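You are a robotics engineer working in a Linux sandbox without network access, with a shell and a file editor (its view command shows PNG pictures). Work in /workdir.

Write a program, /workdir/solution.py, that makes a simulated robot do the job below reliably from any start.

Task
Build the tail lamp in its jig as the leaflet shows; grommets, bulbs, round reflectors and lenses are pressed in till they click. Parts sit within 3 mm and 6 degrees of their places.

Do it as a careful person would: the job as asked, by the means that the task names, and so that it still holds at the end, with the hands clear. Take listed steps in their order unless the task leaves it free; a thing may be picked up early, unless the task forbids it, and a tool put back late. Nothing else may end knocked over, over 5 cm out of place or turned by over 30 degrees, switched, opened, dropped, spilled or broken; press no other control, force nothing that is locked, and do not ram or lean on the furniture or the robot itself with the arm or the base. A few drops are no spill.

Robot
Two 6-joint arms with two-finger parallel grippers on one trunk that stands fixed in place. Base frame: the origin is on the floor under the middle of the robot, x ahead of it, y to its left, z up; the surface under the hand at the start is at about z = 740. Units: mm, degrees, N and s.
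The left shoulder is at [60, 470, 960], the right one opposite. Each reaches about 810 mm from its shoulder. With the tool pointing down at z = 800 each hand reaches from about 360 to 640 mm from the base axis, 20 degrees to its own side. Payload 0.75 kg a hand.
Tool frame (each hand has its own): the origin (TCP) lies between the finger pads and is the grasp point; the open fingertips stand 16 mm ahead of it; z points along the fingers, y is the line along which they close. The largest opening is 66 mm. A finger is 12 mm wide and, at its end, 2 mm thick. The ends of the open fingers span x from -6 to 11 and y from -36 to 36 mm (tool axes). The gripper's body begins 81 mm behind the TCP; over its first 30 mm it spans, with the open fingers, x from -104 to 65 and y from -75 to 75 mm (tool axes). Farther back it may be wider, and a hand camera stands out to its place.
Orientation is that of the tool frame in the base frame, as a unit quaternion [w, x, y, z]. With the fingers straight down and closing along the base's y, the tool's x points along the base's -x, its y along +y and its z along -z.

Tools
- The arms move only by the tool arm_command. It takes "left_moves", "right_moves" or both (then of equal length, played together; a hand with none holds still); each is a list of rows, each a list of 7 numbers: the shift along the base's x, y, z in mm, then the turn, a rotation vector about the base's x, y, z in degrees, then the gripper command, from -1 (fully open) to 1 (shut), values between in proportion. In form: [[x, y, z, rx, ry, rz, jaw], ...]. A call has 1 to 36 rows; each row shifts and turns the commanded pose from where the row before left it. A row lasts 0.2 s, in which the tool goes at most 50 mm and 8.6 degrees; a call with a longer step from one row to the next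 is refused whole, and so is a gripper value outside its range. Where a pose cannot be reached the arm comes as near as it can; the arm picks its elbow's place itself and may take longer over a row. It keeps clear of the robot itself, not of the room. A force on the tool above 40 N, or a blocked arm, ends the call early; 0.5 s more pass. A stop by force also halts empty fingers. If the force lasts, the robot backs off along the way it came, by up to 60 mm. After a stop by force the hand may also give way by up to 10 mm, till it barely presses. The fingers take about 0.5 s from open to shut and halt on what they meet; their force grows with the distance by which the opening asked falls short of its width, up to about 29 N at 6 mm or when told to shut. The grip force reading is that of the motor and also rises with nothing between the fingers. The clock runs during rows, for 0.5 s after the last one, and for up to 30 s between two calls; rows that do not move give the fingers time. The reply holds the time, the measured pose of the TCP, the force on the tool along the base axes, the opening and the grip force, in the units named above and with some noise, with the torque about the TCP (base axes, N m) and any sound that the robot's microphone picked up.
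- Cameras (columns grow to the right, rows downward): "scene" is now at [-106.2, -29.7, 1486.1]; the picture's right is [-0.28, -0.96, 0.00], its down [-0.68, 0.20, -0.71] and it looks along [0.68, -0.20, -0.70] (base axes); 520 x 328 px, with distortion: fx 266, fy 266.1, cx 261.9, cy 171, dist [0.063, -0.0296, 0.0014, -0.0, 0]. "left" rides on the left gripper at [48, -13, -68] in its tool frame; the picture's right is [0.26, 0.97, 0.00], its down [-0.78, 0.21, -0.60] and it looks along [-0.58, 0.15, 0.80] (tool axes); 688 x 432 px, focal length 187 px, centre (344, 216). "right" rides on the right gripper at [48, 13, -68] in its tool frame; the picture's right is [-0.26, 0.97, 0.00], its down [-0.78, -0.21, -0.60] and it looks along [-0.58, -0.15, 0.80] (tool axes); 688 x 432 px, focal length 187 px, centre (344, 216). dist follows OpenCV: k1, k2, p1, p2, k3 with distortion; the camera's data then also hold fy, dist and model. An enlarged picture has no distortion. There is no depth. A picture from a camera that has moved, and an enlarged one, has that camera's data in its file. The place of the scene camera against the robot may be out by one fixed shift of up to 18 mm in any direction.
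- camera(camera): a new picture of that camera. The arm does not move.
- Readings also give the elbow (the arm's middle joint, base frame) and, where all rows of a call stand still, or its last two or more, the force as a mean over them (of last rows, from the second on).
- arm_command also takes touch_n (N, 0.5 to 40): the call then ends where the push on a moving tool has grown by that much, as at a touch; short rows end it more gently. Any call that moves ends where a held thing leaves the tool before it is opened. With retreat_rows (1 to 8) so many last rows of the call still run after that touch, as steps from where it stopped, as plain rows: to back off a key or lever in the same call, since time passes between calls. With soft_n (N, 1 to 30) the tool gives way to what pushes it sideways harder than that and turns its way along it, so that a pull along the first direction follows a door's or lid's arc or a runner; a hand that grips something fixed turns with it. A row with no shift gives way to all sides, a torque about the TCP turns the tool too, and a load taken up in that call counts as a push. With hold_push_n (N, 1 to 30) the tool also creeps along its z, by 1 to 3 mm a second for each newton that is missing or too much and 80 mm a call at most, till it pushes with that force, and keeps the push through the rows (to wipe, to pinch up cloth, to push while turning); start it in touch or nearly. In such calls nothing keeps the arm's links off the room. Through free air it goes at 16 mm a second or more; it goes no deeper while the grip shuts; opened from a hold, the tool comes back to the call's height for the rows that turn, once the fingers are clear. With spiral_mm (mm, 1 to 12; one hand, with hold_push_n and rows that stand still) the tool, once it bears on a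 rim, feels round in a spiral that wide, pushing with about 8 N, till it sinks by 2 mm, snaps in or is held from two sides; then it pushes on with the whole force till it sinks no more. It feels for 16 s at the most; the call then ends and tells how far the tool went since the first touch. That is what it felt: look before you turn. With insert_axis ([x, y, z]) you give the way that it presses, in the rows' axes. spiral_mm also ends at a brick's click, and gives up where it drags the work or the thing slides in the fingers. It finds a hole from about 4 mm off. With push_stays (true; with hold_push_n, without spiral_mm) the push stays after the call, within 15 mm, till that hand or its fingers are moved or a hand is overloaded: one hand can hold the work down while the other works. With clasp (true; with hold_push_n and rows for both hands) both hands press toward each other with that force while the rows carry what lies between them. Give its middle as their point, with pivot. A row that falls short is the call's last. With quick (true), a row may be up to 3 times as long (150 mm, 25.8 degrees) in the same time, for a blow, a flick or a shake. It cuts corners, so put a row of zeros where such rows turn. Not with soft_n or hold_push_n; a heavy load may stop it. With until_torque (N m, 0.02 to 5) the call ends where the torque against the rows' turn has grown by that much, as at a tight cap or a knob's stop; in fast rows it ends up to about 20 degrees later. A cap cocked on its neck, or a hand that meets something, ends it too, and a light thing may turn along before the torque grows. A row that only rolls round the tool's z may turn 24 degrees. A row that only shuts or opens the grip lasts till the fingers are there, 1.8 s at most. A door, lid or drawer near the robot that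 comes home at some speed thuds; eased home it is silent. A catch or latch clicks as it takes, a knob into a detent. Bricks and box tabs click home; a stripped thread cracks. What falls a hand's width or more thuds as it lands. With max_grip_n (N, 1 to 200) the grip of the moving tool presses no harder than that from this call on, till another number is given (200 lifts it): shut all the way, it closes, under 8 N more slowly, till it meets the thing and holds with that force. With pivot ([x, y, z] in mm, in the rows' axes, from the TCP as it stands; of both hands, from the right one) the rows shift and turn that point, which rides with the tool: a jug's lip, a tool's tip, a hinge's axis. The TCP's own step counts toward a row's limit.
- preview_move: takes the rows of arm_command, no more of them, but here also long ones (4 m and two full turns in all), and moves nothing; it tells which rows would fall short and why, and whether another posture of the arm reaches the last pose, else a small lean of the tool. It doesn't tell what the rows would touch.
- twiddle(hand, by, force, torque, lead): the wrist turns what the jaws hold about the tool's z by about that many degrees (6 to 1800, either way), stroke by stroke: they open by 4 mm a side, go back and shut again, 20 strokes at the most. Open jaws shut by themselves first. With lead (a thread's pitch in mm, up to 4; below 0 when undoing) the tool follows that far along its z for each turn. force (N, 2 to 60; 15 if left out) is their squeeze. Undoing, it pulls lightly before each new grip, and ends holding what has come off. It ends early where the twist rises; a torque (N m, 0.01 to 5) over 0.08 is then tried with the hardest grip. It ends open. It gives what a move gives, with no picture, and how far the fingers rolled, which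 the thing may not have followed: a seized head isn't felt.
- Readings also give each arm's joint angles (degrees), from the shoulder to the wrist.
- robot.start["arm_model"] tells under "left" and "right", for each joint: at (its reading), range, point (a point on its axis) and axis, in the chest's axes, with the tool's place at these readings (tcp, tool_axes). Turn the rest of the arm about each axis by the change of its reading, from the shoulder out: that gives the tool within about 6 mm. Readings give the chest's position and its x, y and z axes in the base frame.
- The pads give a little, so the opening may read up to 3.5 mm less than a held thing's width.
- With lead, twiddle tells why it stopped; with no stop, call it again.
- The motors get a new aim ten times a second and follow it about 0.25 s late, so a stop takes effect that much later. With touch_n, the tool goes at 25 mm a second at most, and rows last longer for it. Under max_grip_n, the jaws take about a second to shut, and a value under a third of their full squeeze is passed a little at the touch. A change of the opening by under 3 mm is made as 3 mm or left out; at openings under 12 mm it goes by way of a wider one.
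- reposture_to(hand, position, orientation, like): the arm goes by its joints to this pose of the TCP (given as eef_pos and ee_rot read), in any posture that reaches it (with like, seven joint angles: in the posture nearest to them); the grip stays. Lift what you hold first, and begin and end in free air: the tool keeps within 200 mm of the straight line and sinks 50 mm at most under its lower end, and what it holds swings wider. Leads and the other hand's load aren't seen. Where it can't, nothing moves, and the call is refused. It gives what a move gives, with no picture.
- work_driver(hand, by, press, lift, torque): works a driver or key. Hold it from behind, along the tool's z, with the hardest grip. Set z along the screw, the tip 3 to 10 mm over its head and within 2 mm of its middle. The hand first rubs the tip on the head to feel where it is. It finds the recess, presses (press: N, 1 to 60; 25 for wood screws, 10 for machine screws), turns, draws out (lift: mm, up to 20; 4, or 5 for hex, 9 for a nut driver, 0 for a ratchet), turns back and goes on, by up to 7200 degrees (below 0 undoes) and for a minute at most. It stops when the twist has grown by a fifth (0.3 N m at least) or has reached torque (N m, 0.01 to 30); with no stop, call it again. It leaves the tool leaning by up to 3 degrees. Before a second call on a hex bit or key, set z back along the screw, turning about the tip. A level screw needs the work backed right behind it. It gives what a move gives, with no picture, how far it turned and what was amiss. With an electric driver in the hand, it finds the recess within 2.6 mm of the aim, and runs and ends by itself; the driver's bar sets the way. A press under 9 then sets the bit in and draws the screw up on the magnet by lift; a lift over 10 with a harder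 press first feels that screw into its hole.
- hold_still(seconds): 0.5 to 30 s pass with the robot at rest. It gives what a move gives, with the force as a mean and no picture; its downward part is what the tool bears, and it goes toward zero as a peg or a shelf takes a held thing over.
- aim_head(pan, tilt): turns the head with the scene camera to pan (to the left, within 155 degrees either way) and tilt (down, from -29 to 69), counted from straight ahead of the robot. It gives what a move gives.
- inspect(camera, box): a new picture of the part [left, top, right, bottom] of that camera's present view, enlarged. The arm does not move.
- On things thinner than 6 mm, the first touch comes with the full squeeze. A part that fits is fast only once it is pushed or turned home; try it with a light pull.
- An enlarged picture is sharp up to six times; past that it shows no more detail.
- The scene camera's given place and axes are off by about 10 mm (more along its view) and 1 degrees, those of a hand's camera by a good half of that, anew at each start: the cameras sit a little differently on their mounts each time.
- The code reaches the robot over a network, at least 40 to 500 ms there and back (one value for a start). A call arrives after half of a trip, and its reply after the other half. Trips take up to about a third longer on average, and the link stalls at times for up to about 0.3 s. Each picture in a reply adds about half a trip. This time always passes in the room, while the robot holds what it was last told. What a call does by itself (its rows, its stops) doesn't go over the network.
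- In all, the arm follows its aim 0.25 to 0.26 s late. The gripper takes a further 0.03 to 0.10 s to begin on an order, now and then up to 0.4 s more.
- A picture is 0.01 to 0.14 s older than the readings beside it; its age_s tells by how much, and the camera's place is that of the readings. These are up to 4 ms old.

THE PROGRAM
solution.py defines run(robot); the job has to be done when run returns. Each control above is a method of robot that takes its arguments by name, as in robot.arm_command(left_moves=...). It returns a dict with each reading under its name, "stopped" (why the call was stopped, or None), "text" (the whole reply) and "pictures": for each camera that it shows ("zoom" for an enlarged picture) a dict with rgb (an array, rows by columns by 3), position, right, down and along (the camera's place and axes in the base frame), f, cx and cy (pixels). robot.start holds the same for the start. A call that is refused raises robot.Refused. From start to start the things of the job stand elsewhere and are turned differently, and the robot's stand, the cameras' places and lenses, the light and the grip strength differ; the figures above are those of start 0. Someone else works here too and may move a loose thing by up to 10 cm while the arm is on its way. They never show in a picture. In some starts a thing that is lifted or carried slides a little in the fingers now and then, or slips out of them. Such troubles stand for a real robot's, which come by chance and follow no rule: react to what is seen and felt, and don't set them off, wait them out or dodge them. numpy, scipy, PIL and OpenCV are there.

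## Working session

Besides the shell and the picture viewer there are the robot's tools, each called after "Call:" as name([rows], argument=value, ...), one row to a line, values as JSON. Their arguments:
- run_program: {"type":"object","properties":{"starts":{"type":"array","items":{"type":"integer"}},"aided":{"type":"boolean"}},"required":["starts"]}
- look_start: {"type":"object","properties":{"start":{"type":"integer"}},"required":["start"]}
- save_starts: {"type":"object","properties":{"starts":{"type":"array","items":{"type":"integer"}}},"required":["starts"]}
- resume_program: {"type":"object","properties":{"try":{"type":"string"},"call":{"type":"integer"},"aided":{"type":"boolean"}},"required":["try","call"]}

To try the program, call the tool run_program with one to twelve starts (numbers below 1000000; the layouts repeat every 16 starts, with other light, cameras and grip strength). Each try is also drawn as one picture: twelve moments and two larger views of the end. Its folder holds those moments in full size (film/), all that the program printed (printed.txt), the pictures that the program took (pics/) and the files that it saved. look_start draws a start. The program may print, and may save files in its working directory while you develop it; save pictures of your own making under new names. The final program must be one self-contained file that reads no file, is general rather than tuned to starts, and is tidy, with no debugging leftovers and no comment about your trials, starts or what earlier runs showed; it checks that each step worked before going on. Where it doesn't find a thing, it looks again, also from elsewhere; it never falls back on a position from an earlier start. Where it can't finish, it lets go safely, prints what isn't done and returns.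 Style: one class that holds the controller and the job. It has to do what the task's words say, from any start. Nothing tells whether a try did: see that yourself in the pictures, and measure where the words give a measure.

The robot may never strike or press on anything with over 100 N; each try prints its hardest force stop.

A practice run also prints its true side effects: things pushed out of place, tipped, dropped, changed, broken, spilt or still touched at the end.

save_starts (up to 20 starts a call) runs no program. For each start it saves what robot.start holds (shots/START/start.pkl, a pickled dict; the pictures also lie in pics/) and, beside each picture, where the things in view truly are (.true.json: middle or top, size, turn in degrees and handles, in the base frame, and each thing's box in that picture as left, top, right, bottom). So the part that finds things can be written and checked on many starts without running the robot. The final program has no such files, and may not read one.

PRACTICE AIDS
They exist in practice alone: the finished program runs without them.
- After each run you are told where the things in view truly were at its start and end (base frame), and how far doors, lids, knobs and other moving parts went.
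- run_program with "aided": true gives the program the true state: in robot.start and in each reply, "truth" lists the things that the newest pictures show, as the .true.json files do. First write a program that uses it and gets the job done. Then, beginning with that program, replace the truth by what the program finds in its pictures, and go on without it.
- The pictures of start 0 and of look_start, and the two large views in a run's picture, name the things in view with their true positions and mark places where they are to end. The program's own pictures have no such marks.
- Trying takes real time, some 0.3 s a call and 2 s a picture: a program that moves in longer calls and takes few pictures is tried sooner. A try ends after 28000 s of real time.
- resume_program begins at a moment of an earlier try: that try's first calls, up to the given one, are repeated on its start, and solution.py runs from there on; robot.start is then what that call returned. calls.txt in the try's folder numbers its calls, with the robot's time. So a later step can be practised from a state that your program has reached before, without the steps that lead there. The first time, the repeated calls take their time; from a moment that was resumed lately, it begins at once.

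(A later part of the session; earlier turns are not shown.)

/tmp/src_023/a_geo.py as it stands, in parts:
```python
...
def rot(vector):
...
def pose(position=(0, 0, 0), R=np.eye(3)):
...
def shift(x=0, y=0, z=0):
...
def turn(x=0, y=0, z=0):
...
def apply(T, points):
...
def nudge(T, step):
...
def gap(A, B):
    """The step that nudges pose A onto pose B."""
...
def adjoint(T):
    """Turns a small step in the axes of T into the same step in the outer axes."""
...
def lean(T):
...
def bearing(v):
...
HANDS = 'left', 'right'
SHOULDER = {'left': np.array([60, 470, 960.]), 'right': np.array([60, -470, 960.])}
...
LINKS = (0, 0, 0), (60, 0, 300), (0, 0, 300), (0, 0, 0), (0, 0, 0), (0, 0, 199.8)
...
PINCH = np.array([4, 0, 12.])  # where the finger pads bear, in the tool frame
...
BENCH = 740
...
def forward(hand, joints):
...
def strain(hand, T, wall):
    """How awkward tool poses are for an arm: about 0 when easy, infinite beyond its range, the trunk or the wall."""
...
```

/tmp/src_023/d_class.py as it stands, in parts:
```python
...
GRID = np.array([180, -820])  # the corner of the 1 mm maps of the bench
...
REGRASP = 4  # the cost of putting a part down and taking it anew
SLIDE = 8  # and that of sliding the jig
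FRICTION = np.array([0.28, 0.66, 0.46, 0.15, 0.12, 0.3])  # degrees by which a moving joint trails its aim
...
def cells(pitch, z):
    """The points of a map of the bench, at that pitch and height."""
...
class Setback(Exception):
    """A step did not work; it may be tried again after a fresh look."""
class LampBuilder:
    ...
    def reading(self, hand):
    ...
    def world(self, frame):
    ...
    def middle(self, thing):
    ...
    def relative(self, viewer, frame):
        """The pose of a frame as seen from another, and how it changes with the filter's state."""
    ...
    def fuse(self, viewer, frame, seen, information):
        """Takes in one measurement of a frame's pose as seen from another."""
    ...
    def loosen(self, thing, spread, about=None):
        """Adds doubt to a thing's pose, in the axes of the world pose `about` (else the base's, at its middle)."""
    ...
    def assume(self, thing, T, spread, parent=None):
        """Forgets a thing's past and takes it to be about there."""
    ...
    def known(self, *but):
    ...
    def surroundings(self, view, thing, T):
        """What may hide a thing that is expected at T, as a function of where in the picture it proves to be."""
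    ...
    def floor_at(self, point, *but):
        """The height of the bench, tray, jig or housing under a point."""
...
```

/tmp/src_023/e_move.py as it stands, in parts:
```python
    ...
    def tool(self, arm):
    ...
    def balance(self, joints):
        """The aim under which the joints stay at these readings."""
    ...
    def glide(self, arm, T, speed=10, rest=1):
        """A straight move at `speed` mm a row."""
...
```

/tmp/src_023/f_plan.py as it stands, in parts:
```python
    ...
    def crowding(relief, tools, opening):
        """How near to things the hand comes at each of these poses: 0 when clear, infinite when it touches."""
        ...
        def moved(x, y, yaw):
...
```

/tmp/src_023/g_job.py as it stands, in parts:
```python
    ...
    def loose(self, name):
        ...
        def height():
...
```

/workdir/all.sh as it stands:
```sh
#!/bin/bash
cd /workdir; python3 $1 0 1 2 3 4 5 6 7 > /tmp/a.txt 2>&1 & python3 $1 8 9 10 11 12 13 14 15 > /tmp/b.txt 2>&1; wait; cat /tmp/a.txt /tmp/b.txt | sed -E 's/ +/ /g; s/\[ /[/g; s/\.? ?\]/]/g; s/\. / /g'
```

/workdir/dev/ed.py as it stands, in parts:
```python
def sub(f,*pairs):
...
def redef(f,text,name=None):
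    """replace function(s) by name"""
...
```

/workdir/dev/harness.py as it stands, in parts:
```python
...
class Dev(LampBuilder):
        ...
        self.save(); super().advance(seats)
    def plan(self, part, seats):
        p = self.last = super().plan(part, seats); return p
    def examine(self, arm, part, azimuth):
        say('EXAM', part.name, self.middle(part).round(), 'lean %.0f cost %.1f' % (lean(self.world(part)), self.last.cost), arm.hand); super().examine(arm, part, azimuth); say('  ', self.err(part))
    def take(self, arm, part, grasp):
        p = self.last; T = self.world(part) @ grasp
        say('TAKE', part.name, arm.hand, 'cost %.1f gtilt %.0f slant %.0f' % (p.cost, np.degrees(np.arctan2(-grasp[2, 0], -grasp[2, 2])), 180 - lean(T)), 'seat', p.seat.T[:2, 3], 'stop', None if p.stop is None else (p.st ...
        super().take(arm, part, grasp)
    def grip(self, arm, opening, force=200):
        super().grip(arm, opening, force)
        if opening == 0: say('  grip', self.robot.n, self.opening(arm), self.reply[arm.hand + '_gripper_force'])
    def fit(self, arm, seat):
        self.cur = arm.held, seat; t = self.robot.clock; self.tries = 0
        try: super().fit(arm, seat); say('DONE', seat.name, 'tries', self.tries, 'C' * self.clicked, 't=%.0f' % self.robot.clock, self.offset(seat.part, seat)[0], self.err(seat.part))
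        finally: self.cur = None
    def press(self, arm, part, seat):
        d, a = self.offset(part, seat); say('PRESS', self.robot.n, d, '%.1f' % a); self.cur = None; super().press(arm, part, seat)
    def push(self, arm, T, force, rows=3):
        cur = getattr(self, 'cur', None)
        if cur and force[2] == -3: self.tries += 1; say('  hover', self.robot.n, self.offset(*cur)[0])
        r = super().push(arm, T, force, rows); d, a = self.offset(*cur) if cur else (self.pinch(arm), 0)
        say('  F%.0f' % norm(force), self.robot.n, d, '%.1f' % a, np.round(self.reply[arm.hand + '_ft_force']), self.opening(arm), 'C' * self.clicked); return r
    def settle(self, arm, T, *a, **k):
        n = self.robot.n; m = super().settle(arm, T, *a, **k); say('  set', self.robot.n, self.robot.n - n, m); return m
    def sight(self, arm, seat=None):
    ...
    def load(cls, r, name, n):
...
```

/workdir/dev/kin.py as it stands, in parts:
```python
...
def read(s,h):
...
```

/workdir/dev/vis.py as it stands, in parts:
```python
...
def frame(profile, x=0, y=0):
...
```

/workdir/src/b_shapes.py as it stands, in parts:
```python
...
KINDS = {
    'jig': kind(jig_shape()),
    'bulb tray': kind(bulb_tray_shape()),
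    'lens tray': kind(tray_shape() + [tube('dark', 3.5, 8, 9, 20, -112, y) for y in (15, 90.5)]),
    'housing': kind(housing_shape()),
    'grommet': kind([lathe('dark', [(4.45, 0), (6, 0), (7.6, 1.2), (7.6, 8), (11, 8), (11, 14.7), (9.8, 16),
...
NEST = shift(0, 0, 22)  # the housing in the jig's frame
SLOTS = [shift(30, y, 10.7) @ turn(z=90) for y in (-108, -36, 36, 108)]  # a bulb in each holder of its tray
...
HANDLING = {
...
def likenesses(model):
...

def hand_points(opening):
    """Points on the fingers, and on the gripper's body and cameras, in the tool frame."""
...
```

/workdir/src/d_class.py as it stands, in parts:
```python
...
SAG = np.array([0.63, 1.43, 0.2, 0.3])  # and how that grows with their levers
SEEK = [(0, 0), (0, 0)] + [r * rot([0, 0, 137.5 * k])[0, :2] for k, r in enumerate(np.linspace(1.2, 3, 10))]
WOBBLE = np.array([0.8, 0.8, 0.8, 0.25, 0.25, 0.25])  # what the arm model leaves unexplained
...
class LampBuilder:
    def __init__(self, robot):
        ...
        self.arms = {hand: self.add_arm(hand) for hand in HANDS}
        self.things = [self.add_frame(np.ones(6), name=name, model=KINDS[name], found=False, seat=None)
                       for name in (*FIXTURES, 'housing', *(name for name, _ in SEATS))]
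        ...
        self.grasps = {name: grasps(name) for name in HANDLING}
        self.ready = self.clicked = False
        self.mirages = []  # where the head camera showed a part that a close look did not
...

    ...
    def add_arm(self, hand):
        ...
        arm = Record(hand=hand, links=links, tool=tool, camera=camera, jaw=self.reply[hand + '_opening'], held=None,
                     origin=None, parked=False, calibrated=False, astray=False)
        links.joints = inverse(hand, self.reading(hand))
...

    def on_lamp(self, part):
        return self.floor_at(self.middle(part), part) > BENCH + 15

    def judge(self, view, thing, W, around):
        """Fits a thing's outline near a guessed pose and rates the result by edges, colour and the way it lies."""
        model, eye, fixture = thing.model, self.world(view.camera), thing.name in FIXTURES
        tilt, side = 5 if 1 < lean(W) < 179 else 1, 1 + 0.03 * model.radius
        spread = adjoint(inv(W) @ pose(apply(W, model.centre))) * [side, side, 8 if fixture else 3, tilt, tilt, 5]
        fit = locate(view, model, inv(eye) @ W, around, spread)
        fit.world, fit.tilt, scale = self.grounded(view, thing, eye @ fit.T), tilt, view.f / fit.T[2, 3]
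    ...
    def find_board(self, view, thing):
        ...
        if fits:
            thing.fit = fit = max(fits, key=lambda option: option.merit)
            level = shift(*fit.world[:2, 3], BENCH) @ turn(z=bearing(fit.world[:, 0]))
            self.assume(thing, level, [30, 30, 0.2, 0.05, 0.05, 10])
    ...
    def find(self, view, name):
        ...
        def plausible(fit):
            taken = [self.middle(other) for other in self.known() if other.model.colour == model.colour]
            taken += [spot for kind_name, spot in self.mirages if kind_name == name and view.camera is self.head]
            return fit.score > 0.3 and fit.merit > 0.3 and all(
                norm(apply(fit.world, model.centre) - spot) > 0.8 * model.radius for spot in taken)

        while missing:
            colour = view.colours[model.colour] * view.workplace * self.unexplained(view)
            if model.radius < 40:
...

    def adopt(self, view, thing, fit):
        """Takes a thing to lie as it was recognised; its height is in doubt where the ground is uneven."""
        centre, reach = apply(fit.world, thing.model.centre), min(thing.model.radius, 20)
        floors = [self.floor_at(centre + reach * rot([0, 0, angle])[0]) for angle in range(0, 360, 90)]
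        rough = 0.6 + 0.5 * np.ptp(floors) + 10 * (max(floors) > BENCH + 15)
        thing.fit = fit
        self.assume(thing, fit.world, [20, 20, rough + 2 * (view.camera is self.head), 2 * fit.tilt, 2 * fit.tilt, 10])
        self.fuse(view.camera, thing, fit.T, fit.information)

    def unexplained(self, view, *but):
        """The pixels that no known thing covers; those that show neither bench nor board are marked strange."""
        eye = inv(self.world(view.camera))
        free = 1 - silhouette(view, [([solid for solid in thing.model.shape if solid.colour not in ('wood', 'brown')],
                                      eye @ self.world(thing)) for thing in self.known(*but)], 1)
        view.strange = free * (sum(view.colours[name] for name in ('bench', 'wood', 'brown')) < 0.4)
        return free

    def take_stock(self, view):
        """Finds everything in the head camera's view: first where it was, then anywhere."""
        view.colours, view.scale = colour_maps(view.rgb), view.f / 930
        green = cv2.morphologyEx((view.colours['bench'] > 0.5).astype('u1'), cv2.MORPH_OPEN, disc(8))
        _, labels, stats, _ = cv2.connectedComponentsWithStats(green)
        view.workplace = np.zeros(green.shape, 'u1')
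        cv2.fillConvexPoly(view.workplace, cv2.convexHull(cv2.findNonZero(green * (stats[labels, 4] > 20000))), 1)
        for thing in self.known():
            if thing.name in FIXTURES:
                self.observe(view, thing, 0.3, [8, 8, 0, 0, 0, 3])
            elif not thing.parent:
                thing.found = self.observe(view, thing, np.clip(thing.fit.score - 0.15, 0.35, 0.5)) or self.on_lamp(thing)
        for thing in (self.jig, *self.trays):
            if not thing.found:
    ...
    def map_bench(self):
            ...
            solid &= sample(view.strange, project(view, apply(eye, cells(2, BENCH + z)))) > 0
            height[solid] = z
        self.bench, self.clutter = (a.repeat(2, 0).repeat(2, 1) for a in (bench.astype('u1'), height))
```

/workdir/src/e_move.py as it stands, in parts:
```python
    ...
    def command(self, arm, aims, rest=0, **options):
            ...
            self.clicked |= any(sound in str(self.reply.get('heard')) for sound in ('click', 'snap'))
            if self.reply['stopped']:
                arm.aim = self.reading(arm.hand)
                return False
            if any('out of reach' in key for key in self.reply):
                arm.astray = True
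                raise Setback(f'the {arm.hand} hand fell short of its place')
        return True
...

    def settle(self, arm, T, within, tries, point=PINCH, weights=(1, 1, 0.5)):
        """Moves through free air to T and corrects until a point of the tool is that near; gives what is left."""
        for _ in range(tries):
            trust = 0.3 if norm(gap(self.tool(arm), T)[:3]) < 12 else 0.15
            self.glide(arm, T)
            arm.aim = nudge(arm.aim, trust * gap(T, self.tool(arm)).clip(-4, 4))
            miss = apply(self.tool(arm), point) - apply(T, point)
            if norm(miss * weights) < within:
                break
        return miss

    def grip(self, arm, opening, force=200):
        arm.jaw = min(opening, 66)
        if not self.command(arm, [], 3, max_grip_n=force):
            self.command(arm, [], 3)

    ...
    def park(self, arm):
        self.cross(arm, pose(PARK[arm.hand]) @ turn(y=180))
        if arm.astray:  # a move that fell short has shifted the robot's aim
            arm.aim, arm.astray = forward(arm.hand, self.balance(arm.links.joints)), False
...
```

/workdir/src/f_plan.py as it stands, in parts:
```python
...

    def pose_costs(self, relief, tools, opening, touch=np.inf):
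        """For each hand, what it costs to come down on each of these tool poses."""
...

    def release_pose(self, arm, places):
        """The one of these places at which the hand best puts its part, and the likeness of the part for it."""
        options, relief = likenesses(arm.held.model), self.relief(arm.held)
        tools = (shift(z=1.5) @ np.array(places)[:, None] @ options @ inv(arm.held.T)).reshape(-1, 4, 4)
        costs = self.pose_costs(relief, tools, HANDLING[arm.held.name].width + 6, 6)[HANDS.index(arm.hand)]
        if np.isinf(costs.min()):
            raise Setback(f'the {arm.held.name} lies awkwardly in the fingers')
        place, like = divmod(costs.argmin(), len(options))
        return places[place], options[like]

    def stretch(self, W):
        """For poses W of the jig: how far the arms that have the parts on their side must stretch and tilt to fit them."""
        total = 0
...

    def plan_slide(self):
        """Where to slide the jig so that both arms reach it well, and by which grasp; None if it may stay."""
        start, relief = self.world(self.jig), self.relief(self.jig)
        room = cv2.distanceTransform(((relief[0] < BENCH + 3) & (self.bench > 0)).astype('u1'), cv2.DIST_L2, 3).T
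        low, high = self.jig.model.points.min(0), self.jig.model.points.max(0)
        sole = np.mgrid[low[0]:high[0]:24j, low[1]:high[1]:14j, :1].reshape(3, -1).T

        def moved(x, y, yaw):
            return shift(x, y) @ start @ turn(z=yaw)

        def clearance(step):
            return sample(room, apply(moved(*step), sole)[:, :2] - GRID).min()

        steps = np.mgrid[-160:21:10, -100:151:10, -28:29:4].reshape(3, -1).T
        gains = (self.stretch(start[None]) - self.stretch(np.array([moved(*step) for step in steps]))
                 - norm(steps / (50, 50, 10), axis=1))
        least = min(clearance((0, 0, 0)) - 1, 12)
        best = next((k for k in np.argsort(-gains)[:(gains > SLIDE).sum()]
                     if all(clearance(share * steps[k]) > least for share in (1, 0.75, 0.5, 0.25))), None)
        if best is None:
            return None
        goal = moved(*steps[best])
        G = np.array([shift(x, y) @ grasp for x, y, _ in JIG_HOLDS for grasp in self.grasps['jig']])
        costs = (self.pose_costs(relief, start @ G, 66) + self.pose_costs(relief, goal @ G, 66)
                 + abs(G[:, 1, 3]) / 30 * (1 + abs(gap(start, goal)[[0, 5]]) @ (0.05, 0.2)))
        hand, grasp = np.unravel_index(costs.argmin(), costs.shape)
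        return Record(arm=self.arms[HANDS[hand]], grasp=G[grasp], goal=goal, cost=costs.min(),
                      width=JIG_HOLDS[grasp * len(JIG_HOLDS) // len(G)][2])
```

```bash
cd /workdir && cat > /tmp/e1.py <<'EOF'
exec(open('/workdir/dev/ed.py').read())
sub('d_class',
"SEEK = [(0, 0), (0, 0)] + [r * rot([0, 0, 137.5 * k])[0, :2] for k, r in enumerate(np.linspace(1.2, 3, 10))]",
"""# The tries at a seat: a shift, and a turn that is scaled to the part's size.
SEEK = [(0, 0, 0)] * 2 + [(*r * rot([0, 0, 137.5 * k])[0, :2], (1, -1, 0)[k % 3])
                          for k, r in enumerate(np.linspace(1, 2.4, 7))]""",
"name=name, model=KINDS[name], found=False, seat=None)",
"name=name, model=KINDS[name], found=False, seat=None, votes=0)",
"origin=None, parked=False","width=0, origin=None, parked=False",
"self.ready = self.clicked = False","self.jig_placed = self.clicked = False",
"""            thing.fit = fit = max(fits, key=lambda option: option.merit)
""","""            facing = 0.15 * (thing is not self.jig)  # a tray's label is more likely to face the robot
            thing.fit = fit = max(fits, key=lambda option: option.merit + facing * option.world[0, 0])
""",
"""            taken += [spot for kind_name, spot in self.mirages if kind_name == name and view.camera is self.head]
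            return fit.score > 0.3 and fit.merit > 0.3 and all(
                norm(apply(fit.world, model.centre) - spot) > 0.8 * model.radius for spot in taken)
""","""            if min(fit.score, fit.merit) < 0.3:
                return False
            centre = apply(fit.world, model.centre)
            if view.camera is self.head:
                taken += [spot for kind_name, spot in self.mirages if kind_name == name]
                if all(board.found and norm(centre - self.middle(board)) > 340 for board in (self.jig, self.tray(name))):
                    return False
            return all(norm(centre - spot) > 0.8 * model.radius for spot in taken)
""",
"view.workplace * self.unexplained(view)","view.workplace * self.unexplained(view, model.colour)",
"""                self.observe(view, thing, 0.3, [8, 8, 0, 0, 0, 3])
            elif not thing.parent:
                thing.found = self.observe(view, thing, np.clip(thing.fit.score - 0.15, 0.35, 0.5)) or self.on_lamp(thing)
""","""                self.observe(view, thing, 0.3, [8, 8, 0, 0, 0, 3], repeated=True)
            elif not thing.parent and not self.on_lamp(thing):
                thing.found = self.observe(view, thing, np.clip(thing.fit.score - 0.15, 0.35, 0.5), repeated=True)
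""",
"""            height[solid] = z
""","""            height[solid] = z
        height[~seen & (cells(2, 0)[..., 0] > 400)] = 250
""")
redef('d_class','''
    def sighting(self, view, frame, model=None):
        """Fits a thing's outline, or that of a model which nothing hides, near where it is expected."""
        T, H = self.relative(view.camera, frame)
        spread = np.linalg.cholesky(2 * H @ self.covariance @ H.T + np.diag([0.2] * 3 + [0.05] * 3))
        return locate(view, model or frame.model, T, (lambda _: []) if model else self.surroundings(view, frame, T), spread)
''')
redef('d_class','''
    def observe(self, view, thing, least=0.35, jump=None, about=None, repeated=False):
        """Looks for a thing where it is expected, and takes the sighting in if the outline matches.

        With `jump` it is also sought that much farther off, in case it has slid or been moved. A `repeated` view
        tells nothing new about a thing that has stayed.
        """
        fit, before = self.sighting(view, thing), self.covariance.copy()
        if jump:
            self.loosen(thing, jump, about)
            wide = self.sighting(view, thing)
            if wide.score > max(fit.score, least) + 0.06:
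                fit, repeated = wide, False
            else:
                self.covariance = before
        if fit.score >= least and not repeated:
            self.fuse(view.camera, thing, fit.T, fit.information)
        return fit.score >= least

    def respin(self, view, part):
        """Turns a bulb about its axis to where the sightings of its flat base agree best."""
        if part.name.endswith('bulb'):
            T = self.relative(view.camera, part)[0]
            weight = 0.3 if view.camera is self.head else 1
            votes = part.votes + weight * spin_votes(view, part.model, T, self.surroundings(view, part, T)(T))
            spin = turn(z=3 * votes.argmax())
            part.votes, part.T = np.roll(votes, -votes.argmax()), part.T @ spin
            self.covariance[part.at] = adjoint(spin).T @ self.covariance[part.at]
            self.covariance[:, part.at] = self.covariance[:, part.at] @ adjoint(spin)
''')
redef('d_class','''
    def on_lamp(self, part):
        at, points = self.relative(self.jig, part)[0][:2, 3], self.jig.model.points[:, :2]
        return self.jig.found and (points.min(0) < at).all() and (at < points.max(0)).all()

    def tray(self, name):
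        """The tray that a kind of part comes in."""
        return self.trays[name in ('housing', 'reflector', 'red lens', 'amber lens')]
''')
redef('d_class','''
    def adopt(self, view, thing, fit):
        """Takes a thing to lie as it was recognised; its height is in doubt where the ground is uneven."""
        W, model, tilt = fit.world, thing.model, 2 * fit.tilt
        corners = apply(W, model.points[cv2.convexHull(model.points[:, :2].astype('f4'), returnPoints=False).ravel()])
        floors = [self.floor_at(point, thing) for point in corners[::1 + len(corners) // 8]]
        rough = 0.6 + 0.5 * np.ptp(floors) + 10 * (max(floors) > BENCH + 15) + 2 * (view.camera is self.head)
        thing.fit, thing.votes = fit, 0
        if model.radius > 40 and np.ptp(floors) < 1 and lean(W) < 4:
            W, tilt = pose(W[:3, 3]) @ turn(z=bearing(W[:, 0])), 0.4
        if thing.name.endswith('bulb') and lean(W) < 15:
            for slot in self.world(self.tray(thing.name)) @ SLOTS:
                if norm(slot[:2, 3] - W[:2, 3]) < 6:
                    W, thing.votes = slot, np.cos(np.radians(np.arange(0, 360, 6)))
        self.assume(thing, W, [20, 20, rough, tilt, tilt, 10])
        self.fuse(view.camera, thing, *self.aligned(view, thing, fit))
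        self.respin(view, thing)

    def aligned(self, view, thing, fit):
        """A fitted pose and its information; those of a small part are turned about its axis to agree with its frame."""
        D = inv(fit.T) @ self.relative(view.camera, thing)[0]
        spin = turn(z=np.degrees(np.arctan2(D[1, 0] - D[0, 1], D[0, 0] + D[1, 1])) * (thing.model.radius < 40))
        return fit.T @ spin, adjoint(spin).T @ fit.information @ adjoint(spin)
''')
redef('d_class','''
    def unexplained(self, view, colour, *but):
        """The pixels where no known thing can pass for that colour; those that nothing explains are marked strange."""
        eye = inv(self.world(view.camera))

        def outside(ignored):
            return 1 - silhouette(view, [([solid for solid in thing.model.shape if solid.colour not in ignored],
                                          eye @ self.world(thing)) for thing in self.known(*but)], 1)

        free = outside(('wood', 'brown'))
        view.strange = free * (sum(view.colours[name] for name in ('bench', 'wood', 'brown')) < 0.4)
        return free if colour == 'dark' else outside(('wood', 'brown', 'dark'))
''')
sub('e_move',
"""            if self.reply['stopped']:
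                arm.aim = self.reading(arm.hand)
                return False
""","""            if self.reply['stopped']:
                in_air = 'left the tool' in self.reply['stopped']
                arm.aim = forward(arm.hand, self.balance(arm.links.joints)) if in_air else self.reading(arm.hand)
                arm.astray = True
                return False
""",
"# a move that fell short has shifted","# a move that was stopped or fell short has shifted")
redef('e_move','''
    def settle(self, arm, T, within, tries, point=PINCH, weights=(1, 1, 0.5)):
        """Moves through free air to T and corrects until a point of the tool is that near, by weights along its axes."""
        for _ in range(tries):
            trust = 0.3 if norm(gap(self.tool(arm), T)[:3]) < 12 else 0.15
            self.glide(arm, T)
            error, miss = gap(T, self.tool(arm)), apply(self.tool(arm), point) - apply(T, point)
            if arm.astray and norm(self.reply[arm.hand + '_ft_force']) < 8:
                arm.aim = nudge(arm.aim, min(trust + 0.04 * norm(miss), 0.8) * error.clip(-12, 12))
            else:
                arm.aim = nudge(arm.aim, trust * error.clip(-4, 4))
            if norm(miss @ T[:3, :3] * weights) < within:
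                break
        return miss
''')
EOF
python3 /tmp/e1.py; grep -h '^!!' runs/02[23]_start*/dbg.txt | cut -d' ' -f3- | sort | uniq -c | sort -rn | head
```

```text
      1 stopped in row 9 (right hand): the force on the tool passed its limit at 42 N (the readings are from after the stop); the commanded pose is now the measured one None
      1 stopped in row 4 (right hand): the force on the tool passed its limit at 41 N (the readings are from after the stop); the commanded pose is now the measured one None
      1 stopped in row 3 (right hand): the force on the tool passed its limit at 44 N (the readings are from after the stop); the commanded pose is now the measured one None
      1 stopped in row 14 (left hand): the force on the tool passed its limit at 54 N (the readings are from after the stop); the commanded pose is now the measured one None
      1 stopped in row 1 (left hand): the held thing left the tool; the commanded pose is now the measured one None
      1 None thud, thud
```

```bash
cd /workdir && cat > /tmp/e2.py <<'EOF'
exec(open('/workdir/dev/ed.py').read())
s=open('/workdir/src/d_class.py').read()
a=s.index('    def aligned('); b=s.index('    def unexplained(')
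open('/workdir/src/d_class.py','w').write(s[:a]+s[b:])
redef('d_class','''
    def adopt(self, view, thing, fit):
        """Takes a thing to lie as it was recognised; its height is in doubt where the ground is uneven."""
        W, points, tilt = fit.world, apply(fit.world, thing.model.points), 2 * fit.tilt
        rim = points[cv2.convexHull(points[:, :2].astype('f4'), returnPoints=False).ravel()]
        floors = [self.floor_at(point, thing) for point in rim[::1 + len(rim) // 8]]
        rough = 0.6 + 0.5 * np.ptp(floors) + 10 * (max(floors) > BENCH + 15) + 2 * (view.camera is self.head)
        if thing.model.radius > 40 and np.ptp(floors) < 1 and lean(W) < 4:
            W, tilt = pose(W[:3, 3]) @ turn(z=bearing(W[:, 0])), 0.4
        thing.fit, thing.votes = fit, 0
        self.assume(thing, W, [20, 20, rough, tilt, tilt, 10])
        self.fuse(view.camera, thing, fit.T, fit.information)
        for slot in self.world(self.trays[0]) @ SLOTS:
            if thing.name.endswith('bulb') and lean(W) < 15 and norm(slot[:2, 3] - W[:2, 3]) < 6:
                self.assume(thing, slot, [2, 2, 0.5, 2, 2, 3])
                self.observe(view, thing)
                thing.votes = 3 * np.cos(np.radians(np.arange(0, 360, 6)))
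        self.respin(view, thing)
''')
redef('f_plan','''
    def place_costs(self, relief, name, W):
        """The cost of having a part at W, for each hand, each likeness of the part and each grasp."""
        G = self.grasps[name]
        costs = np.zeros((2, *G.poses.shape[:2]))
        for width in set(G.widths):
            tools = W @ G.poses[:, G.widths == width]
            costs[..., G.widths == width] = self.pose_costs(relief, tools.reshape(-1, 4, 4), width + 8).reshape(
                2, *tools.shape[:2])
        return costs + G.levers / 2

    def fitting_costs(self, name):
        """Fitting is surest with the hand nearly upright; a little tilt shows more of a bulb's base."""
        return ((self.grasps[name].tilts - (15 if name.endswith('bulb') else 5)) / 35) ** 2
''')
redef('f_plan','''
    def resting_places(self, relief, part, tilts):
        """Poses on free, flat spots where a part can be put down at these tilts in order to take it anew."""
        model, height, places = KINDS[part.name], relief[0], []
        flat = (cv2.dilate(height, disc(1)) - cv2.erode(height, disc(1)) < 1) & (height < BENCH + 11) & (self.bench > 0)
        room = cv2.distanceTransform(flat.astype('u1'), cv2.DIST_L2, 3)
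        spots = 8 * np.argwhere(room[::8, ::8] > np.ptp(model.points[:, 1]) / 2 + 8)
        reach = np.array([norm(spots + GRID - SHOULDER[hand][:2], axis=1) for hand in HANDS])
        far = norm(spots + GRID - self.middle(part)[:2], axis=1)
        wishes = np.array([reach.max(0)] + [abs(reach[k] - ideal) + 0.3 * far for k in (0, 1) for ideal in (380, 480)])
        rolled = bearing(self.world(part)[2, 1::-1]) + np.array([-30, 0, 30])
        for tilt in tilts if len(spots) else ():
            for spin in rolled if tilt and model.symmetry else [0]:
                R = turn(x=tilt) @ turn(z=spin) @ pose(-model.centre)
                sole = footprint(apply(R, model.points))
                for yaw in range(0, 360 if tilt else 360 // (model.symmetry or 360), 15 if model.radius > 40 else 30):
                    clear = sample(room.T, spots[:, None] + apply(turn(z=yaw), sole)[:, :2]).min(1)
                    best = set((wishes - 2 * clear.clip(0, 55) + 1e4 * (clear < 8)).argmin(1))
                    places += [shift(*spots[k] + GRID, height[tuple(spots[k])] - sole[0, 2]) @ turn(z=yaw) @ R
                               for k in best if clear[k] >= 8]
        return places
''')
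redef('f_plan','''
    def plan(self, part, seats):
        """The first leg of the cheapest way to a seat: the arm, the grasp, and where to put the part down, if at all."""
        relief, name, G = self.relief(part), part.name, self.grasps[part.name]
        take = self.place_costs(relief, name, self.world(part))
        fits = np.array([self.place_costs(relief, name, self.world(seat)).min(1) for seat in seats])
        fits += self.fitting_costs(name)
        fits -= 1.1 * fits.min((1, 2), keepdims=True).clip(0, 20)  # the easy seats are kept for the awkward parts
        onward, places = [fits.min(0)], [None]
        if (take.min(1) + onward[0]).min() > take.min() + REGRASP:
            places += self.resting_places(relief, part, HANDLING[name].stops)
        if len(places) > 1:
            shaky = [3 * (name.endswith('bulb') and lean(W) < 45) for W in places[1:]]
            stops = np.array([self.place_costs(relief, name, W).min(1) + risk for W, risk in zip(places[1:], shaky)])
            rest = onward[0]
            for _ in range(3):
                through = stops + REGRASP + (stops + rest).min((1, 2), keepdims=True)
                rest = np.minimum(rest, through.min(0))
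            onward += list(through)
        total = np.array(onward) + take.min(1)
        place, hand, grasp = np.unravel_index(total.argmin(), total.shape)
        return Record(cost=total.min(), part=part, seat=seats[fits[:, hand, grasp].argmin()], stop=places[place],
                      arm=self.arms[HANDS[hand]], grasp=G.poses[take[hand, :, grasp].argmin(), grasp], width=G.widths[grasp])
''')
redef('f_plan','''
    def release_pose(self, arm, places):
        """The one of these places at which the hand best puts its part, and the likeness of the part for it."""
        options, relief = likenesses(arm.held.model), self.relief(arm.held)
        tools = (shift(z=1.5) @ np.array(places)[:, None] @ options @ inv(arm.held.T)).reshape(-1, 4, 4)
        costs = (self.pose_costs(relief, tools, arm.width + 6, 6)
                 + self.pose_costs(relief, shift(z=2.5) @ tools, arm.width + 6))[HANDS.index(arm.hand)]
        if np.isinf(costs.min()):
            raise Setback(f'the {arm.held.name} lies awkwardly in the fingers')
        place, like = divmod(costs.argmin(), len(options))
        return places[place], options[like]
''')
redef('f_plan','''
    def effort(self, W):
        """For poses W of the jig: about what it costs to bring all the parts there from where they lie."""
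        total = np.zeros(len(W))
        for name, G in self.grasps.items():
            seats, parts = [seat.T for seat in self.seats if seat.name == name], self.loose(name)
            if seats and parts:
                usual = np.flatnonzero((G.tilts % 15 == 0) & (abs(G.tilts) < 50))[::3 if name.endswith('bulb') else 1]
                relief = self.relief(*parts)
                for T, part in zip(seats, parts * len(seats)):
                    take = self.place_costs(relief, name, self.world(part)).min(1)[:, usual].clip(0, 50)
                    take = (take - take.min()).clip(0, REGRASP * (2 + part.model.radius / 30))
                    tools = (W @ NEST @ T)[:, None, None] @ G.poses[::1 + len(G.poses) // 18, usual]
                    fit = self.reach_costs(tools.reshape(-1, 4, 4)).reshape(2, *tools.shape[:3]).min(2)
                    total += (take[:, None] + fit + self.fitting_costs(name)[usual]).min((0, 2)).clip(0, 40)
        return total
''','stretch')
redef('f_plan','''
    def reach_costs(self, tools):
        """For each hand, how awkward it is to come down on each of these tool poses."""
        slant, roll = 180 - lean(tools), np.degrees(np.arcsin(abs(tools[:, 2, 1]).clip(0, 1)))
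        costs = np.full((2, len(tools)), np.inf)
        for row, hand in zip(costs, HANDS):
            span = norm(tools[:, :3, 3] - LINKS[5][2] * tools[:, :3, 2] - SHOULDER[hand], axis=1)
            fair = np.flatnonzero((slant < 62) & (roll < 27) & (span < 600))
            if len(fair):
                row[fair] = (np.maximum(*(strain(hand, shift(z=z) @ tools[fair], self.wall) for z in (0, 30)))
                             + (slant[fair] / 45) ** 4 + (roll[fair] / 20) ** 2)
        return costs

    def pose_costs(self, relief, tools, opening, touch=np.inf):
        costs = self.reach_costs(tools)
        fair = np.flatnonzero(np.isfinite(costs).any(0))
        costs[:, fair] += self.crowding(relief, tools[fair], min(opening, 66)).clip(0, touch)
        return costs
''','pose_costs')
redef('f_plan','''
    def plan_slide(self):
        """Where to slide the jig so that both arms reach it well, and by which grasp; None if it may stay."""
        start, relief, G = self.world(self.jig), self.relief(self.jig), self.grasps['jig']
        room, overhang = (cv2.distanceTransform(mask.astype('u1'), cv2.DIST_L2, 3).T
                          for mask in (relief[0] < BENCH + 3, self.bench == 0))
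        sole = footprint(self.jig.model.points)

        def moved(x, y, yaw):
            return shift(x, y) @ start @ turn(z=yaw)

        def under(chart, step):
            return sample(chart, apply(moved(*step), sole)[:, :2] - GRID)

        least = (under(room, (0, 0, 0)) - 1).clip(-1, np.clip(under(room, (0, 0, 0)).min() - 1, 4, 12))
        steps = np.array([(0, 0, 0)] + [step for step in np.mgrid[-180:21:15, -105:151:15, -30:31:6].reshape(3, -1).T
                                        if under(overhang, step).max() < 35
                                        and all((under(room, k / 6 * step) > least).all() for k in range(6, 0, -1))])
        steps = steps[::1 + len(steps) // 500]
        costs = (self.effort(np.array([moved(*step) for step in steps])) + norm(steps / (50, 50, 10), axis=1)
                 + [under(overhang, step).max() / 10 for step in steps])
        for k in np.argsort(costs)[:min((costs < costs[0] - SLIDE).sum(), 40)]:
            goal = moved(*steps[k])
            grips = ((self.place_costs(relief, 'jig', start) + self.place_costs(relief, 'jig', goal))[:, 0]
                     + abs(G.poses[0, :, 1, 3]) / 30 * (1 + abs(gap(start, goal)[[0, 5]]) @ (0.05, 0.2)))
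            if np.isfinite(grips.min()):
                hand, grasp = np.unravel_index(grips.argmin(), grips.shape)
                return Record(part=self.jig, arm=self.arms[HANDS[hand]], grasp=G.poses[0, grasp], width=G.widths[grasp],
                              goal=goal)
        return None
''')
sub('b_shapes','''def hand_points(opening):''','''def footprint(points):
    """A grid over the bottom of the box round some points."""
    (x0, y0, z), (x1, y1, _) = points.min(0), points.max(0)
    return np.array([(x, y, z) for x in np.linspace(x0, x1, 2 + int(x1 - x0) // 12)
                     for y in np.linspace(y0, y1, 2 + int(y1 - y0) // 12)])


def hand_points(opening):''')
sub('d_class','SLIDE = 8 ','SLIDE = 5 ')
EOF
python3 /tmp/e2.py
cat > dev/t6.py <<'EOF'
exec(open('dev/base.py').read())
def state(i):
    b=LampBuilder(Record(start=pickle.load(open(f'shots/{i}/start.pkl','rb')))); g=b.grasps; b.__dict__.update(pickle.load(open(f'v/state{i}.pkl','rb'))); b.grasps=g; [setattr(t,'model',KINDS[t.name]) for t in b.things]; return b
def tiltof(G): return np.degrees(np.arctan2(-G[2,0],-G[2,2]))
def why(b,part,s):
    r=b.relief(part); flat=[x*0+700 for x in r]; f=lambda r,W:b.place_costs(r,part.name,W).min((1,2)).round(1)
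    return '\n    %s %s lean %d: take %s| seat %s %s| pl %d'%(part.name,b.middle(part)[:2].round(),lean(b.world(part)),f(r,b.world(part)),s.T[:2,3],f(r,b.world(s)),len(b.resting_places(r,part,HANDLING[part.name].stops)))
if __name__=='__main__':
  for i in map(int,sys.argv[1:]):
    b=state(i); t0=time.time(); out=['JIG %s y%d e%.0f'%(b.jig.T[:2,3].round(),bearing(b.jig.T[:,0]),b.effort(b.jig.T[None])[0])]
    for _ in range(3):
        p=b.plan_slide()
        if not p: break
        out.append('-> %s y%d e%.0f %s'%(apply(p.goal,[0,0,0])[:2].round(),bearing(p.goal[:,0]),b.effort(p.goal[None])[0],p.arm.hand[0])); b.jig.T=p.goal
    out.append('%.0fs'%(time.time()-t0))
    for s in b.seats:
        S=[x for x in b.seats if x.name==s.name and not x.part]
        c=[b.plan(p,S) for p in b.loose(s.name)]
        if not c: out.append(s.name+'?'); continue
        p=min(c,key=lambda p:p.cost); s=p.seat
        if p.cost>5: out.append(why(b,p.part,s)+' => %s%d%s/%.1f'%(p.arm.hand[0].upper(),tiltof(p.grasp),'*%d'%lean(p.stop) if p.stop is not None else '',p.cost))
        elif s.name=='housing': out.append('H w%d t%d c%.1f'%(p.width,tiltof(p.grasp),p.cost))
        p.part.T,p.part.parent,p.part.seat,s.part=s.T,s.parent,s,p.part
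    print(i,*out,'%.0fs'%(time.time()-t0),flush=True)
EOF
time ./all.sh dev/t6.py
```

```text
0 JIG [421 -141] y174 e23 -> [391 -81] y-179 e4 r 4s H w16 t15 c1.1 
 collar [623 -504] lean 107: take [inf 0.9]| seat [92 48] [0.3 0.2]| pl 125 => R112*71/8.0 8s
1 JIG [591 -30] y-89 e171 -> [426 -30] y-89 e12 r 2s H w16 t7 c1.0 
 grommet [512 -408] lean 0: take [inf 0.2]| seat [-92 48] [0.9 inf]| pl 125 => R37*0/8.3 
 bowl [729 -377] lean 65: take [inf 0.5]| seat [-92 0] [0.9 1.1]| pl 65 => R97*66/9.1 
 bowl [767 120] lean 140: take [inf inf]| seat [27 0] [0.8 0.2]| pl 65 => L-180/inf 
 amber bulb [655 -444] lean 87: take [inf 0.3]| seat [-92 0] [0.9 1.1]| pl 210 => R45/6.8 7s
2 JIG [421 -75] y-4 e14 -> [391 -60] y-4 e7 r 3s H w56 t22 c0.8 5s
3 JIG [491 -30] y-89 e30 1s H w56 t29 c1.7 
 white bulb [514 -392] lean 85: take [inf 0]| seat [-27 0] [1 1.1]| pl 174 => R52/11.5 
 amber bulb [354 -162] lean 91: take [inf 0.2]| seat [-92 0] [0.9 1.5]| pl 168 => R90*90/11.0 
 reflector [336 469] lean 179: take [0.9 inf]| seat [30 -58] [0.2 0]| pl 120 => L142*90/12.0 10s
4 JIG [574 -1] y-14 e261 -> [559 44] y3 e139 l 2s 
 housing [634 268] lean 0: take [0.5 inf]| seat [0 0] [0.5 1.9]| pl 0 => L-59/inf 
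 grommet [354 -219] lean 179: take [inf 0.9]| seat [92 48] [1.5 inf]| pl 125 => R142*90/11.7 
 collar [398 -487] lean 105: take [inf 0.2]| seat [92 48] [1.5 inf]| pl 125 => R-97*71/5.9 
 bowl [730 -183] lean 73: take [inf inf]| seat [27 0] [0.7 3.9]| pl 65 => L-180/inf 
 white bulb [521 -299] lean 1: take [inf 0]| seat [27 0] [1.3 5.7]| pl 210 => R52/8.3 
 amber bulb [492 -203] lean 0: take [inf 0]| seat [92 0] [4.3 inf]| pl 210 => R-44*90/8.1 
 reflector [510 459] lean 179: take [0.9 inf]| seat [30 -58] [inf 0.8]| pl 120 => L-135*90/10.4 
 amber lens [522 185] lean 1: take [0 inf]| seat [92 0] [inf inf]| pl 44 => L-59/inf 13s
5 JIG [511 19] y179 e34 -> [391 -11] y179 e7 l 4s H w56 t15 c0.1 grommet? 
 white bulb [780 457] lean 83: take [inf inf]| seat [-27 0] [0.9 0.9]| pl 208 => L-180/inf 6s
6 JIG [491 -30] y-90 e37 -> [341 -30] y-90 e4 r 2s H w56 t15 c0.1 
 grommet [258 -339] lean 179: take [inf 0.9]| seat [-92 48] [0.9 1.4]| pl 125 => R142*90/12.1 
 amber bulb [460 -225] lean 86: take [inf 0]| seat [-92 0] [0.9 0.9]| pl 210 => R45/5.1 8s
7 JIG [514 -78] y174 e35 -> [394 -18] y168 e3 r 4s H w56 t15 c0.1 6s
8 JIG [430 -151] y-12 e59 -> [370 -61] y5 e7 r 4s H w56 t22 c1.2 white bulb? 6s
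9 JIG [500 -37] y-1 e53 -> [365 -37] y-1 e4 r 4s H w56 t15 c0.2 
 amber bulb [303 -295] lean 91: take [inf 0]| seat [92 0] [1.1 0.9]| pl 202 => R52/9.6 8s
10 JIG [437 -39] y0 e27 -> [392 -9] y0 e9 r 4s H w56 t15 c0.1 
 amber bulb [497 -500] lean 91: take [inf 0.3]| seat [92 0] [1.1 1]| pl 210 => R112*90/12.0 8s
11 JIG [542 -42] y170 e87 -> [467 -12] y164 e36 r 3s 
 housing [672 287] lean 0: take [0.5 inf]| seat [0 0] [0.1 0.3]| pl 10 => L-59/inf 
 reflector [504 464] lean 179: take [0.9 inf]| seat [30 -58] [0 0.2]| pl 113 => L-127*90/11.2 6s
12 JIG [455 -108] y-167 e50 -> [380 -33] y-179 e3 r 5s H w16 t22 c1.4 
 collar [282 -491] lean 70: take [inf 0]| seat [92 48] [0.2 0.2]| pl 121 => R-82*71/6.7 
 bowl [628 -341] lean 65: take [inf 0]| seat [27 0] [0.2 0.2]| pl 65 => R74*66/5.4 9s
13 JIG [524 -95] y176 e62 -> [419 -35] y152 e13 r 4s H w16 t15 c1.0 grommet? 
 amber bulb [514 -462] lean 87: take [inf 0]| seat [92 0] [0.9 0.9]| pl 210 => R52/5.8 
 amber bulb [369 -206] lean 87: take [inf 0.3]| seat [-92 0] [1.6 0.9]| pl 202 => R52/5.8 
 reflector [337 463] lean 179: take [0.9 inf]| seat [30 -58] [0 0.1]| pl 112 => L142*90/12.0 11s
14 JIG [487 -95] y13 e76 -> [397 -65] y1 e14 r 3s H w56 t37 c2.8 5s
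15 JIG [506 -100] y7 e85 -> [401 -10] y1 e5 r 4s H w56 t15 c0.1 
 collar [605 -477] lean 70: take [inf 0]| seat [92 48] [0.2 0.7]| pl 125 => R67*71/6.2 
 white bulb [544 -448] lean 90: take [inf 1.3]| seat [27 0] [0.9 1]| pl 210 => R-120*90/13.7 
 amber bulb [505 -469] lean 92: take [inf 0.2]| seat [92 0] [1.1 1]| pl 210 => R105*90/14.5 11s
real	1m6.572s
user	2m5.546s
sys	0m3.987s
```

```bash
cd /workdir && cat dev/maps.py && python3 dev/maps.py 3 4 11
```

```text
__name__='x'; exec(open('dev/t6.py').read())
I=[]
for i in map(int,sys.argv[1:]):
    b=state(i); r=b.relief()[0]; im=cv2.applyColorMap(((r-735)*4).clip(0,255).astype('u1'),cv2.COLORMAP_TURBO)[:,:,::-1].copy(); im[(b.bench==0)&(r<741)]=60
    px=lambda p:tuple(int(x) for x in (np.array(p[:2])-GRID)[::-1])
    for h in HANDS:
        for R in (590,700): cv2.circle(im,px(SHOULDER[h]),R,(255,255,255),1)
    p=b.plan_slide()
    if p: cv2.polylines(im,[np.array([px(x) for x in apply(p.goal,b.jig.model.shape[0].points[4:8])])],True,(255,0,255),2)
    im=im[::-1,::-1].copy(); cv2.putText(im,str(i),(20,50),0,1.6,(255,255,255),3); I.append(im)
sheet(I,2,'/tmp/m.png',.5)
```

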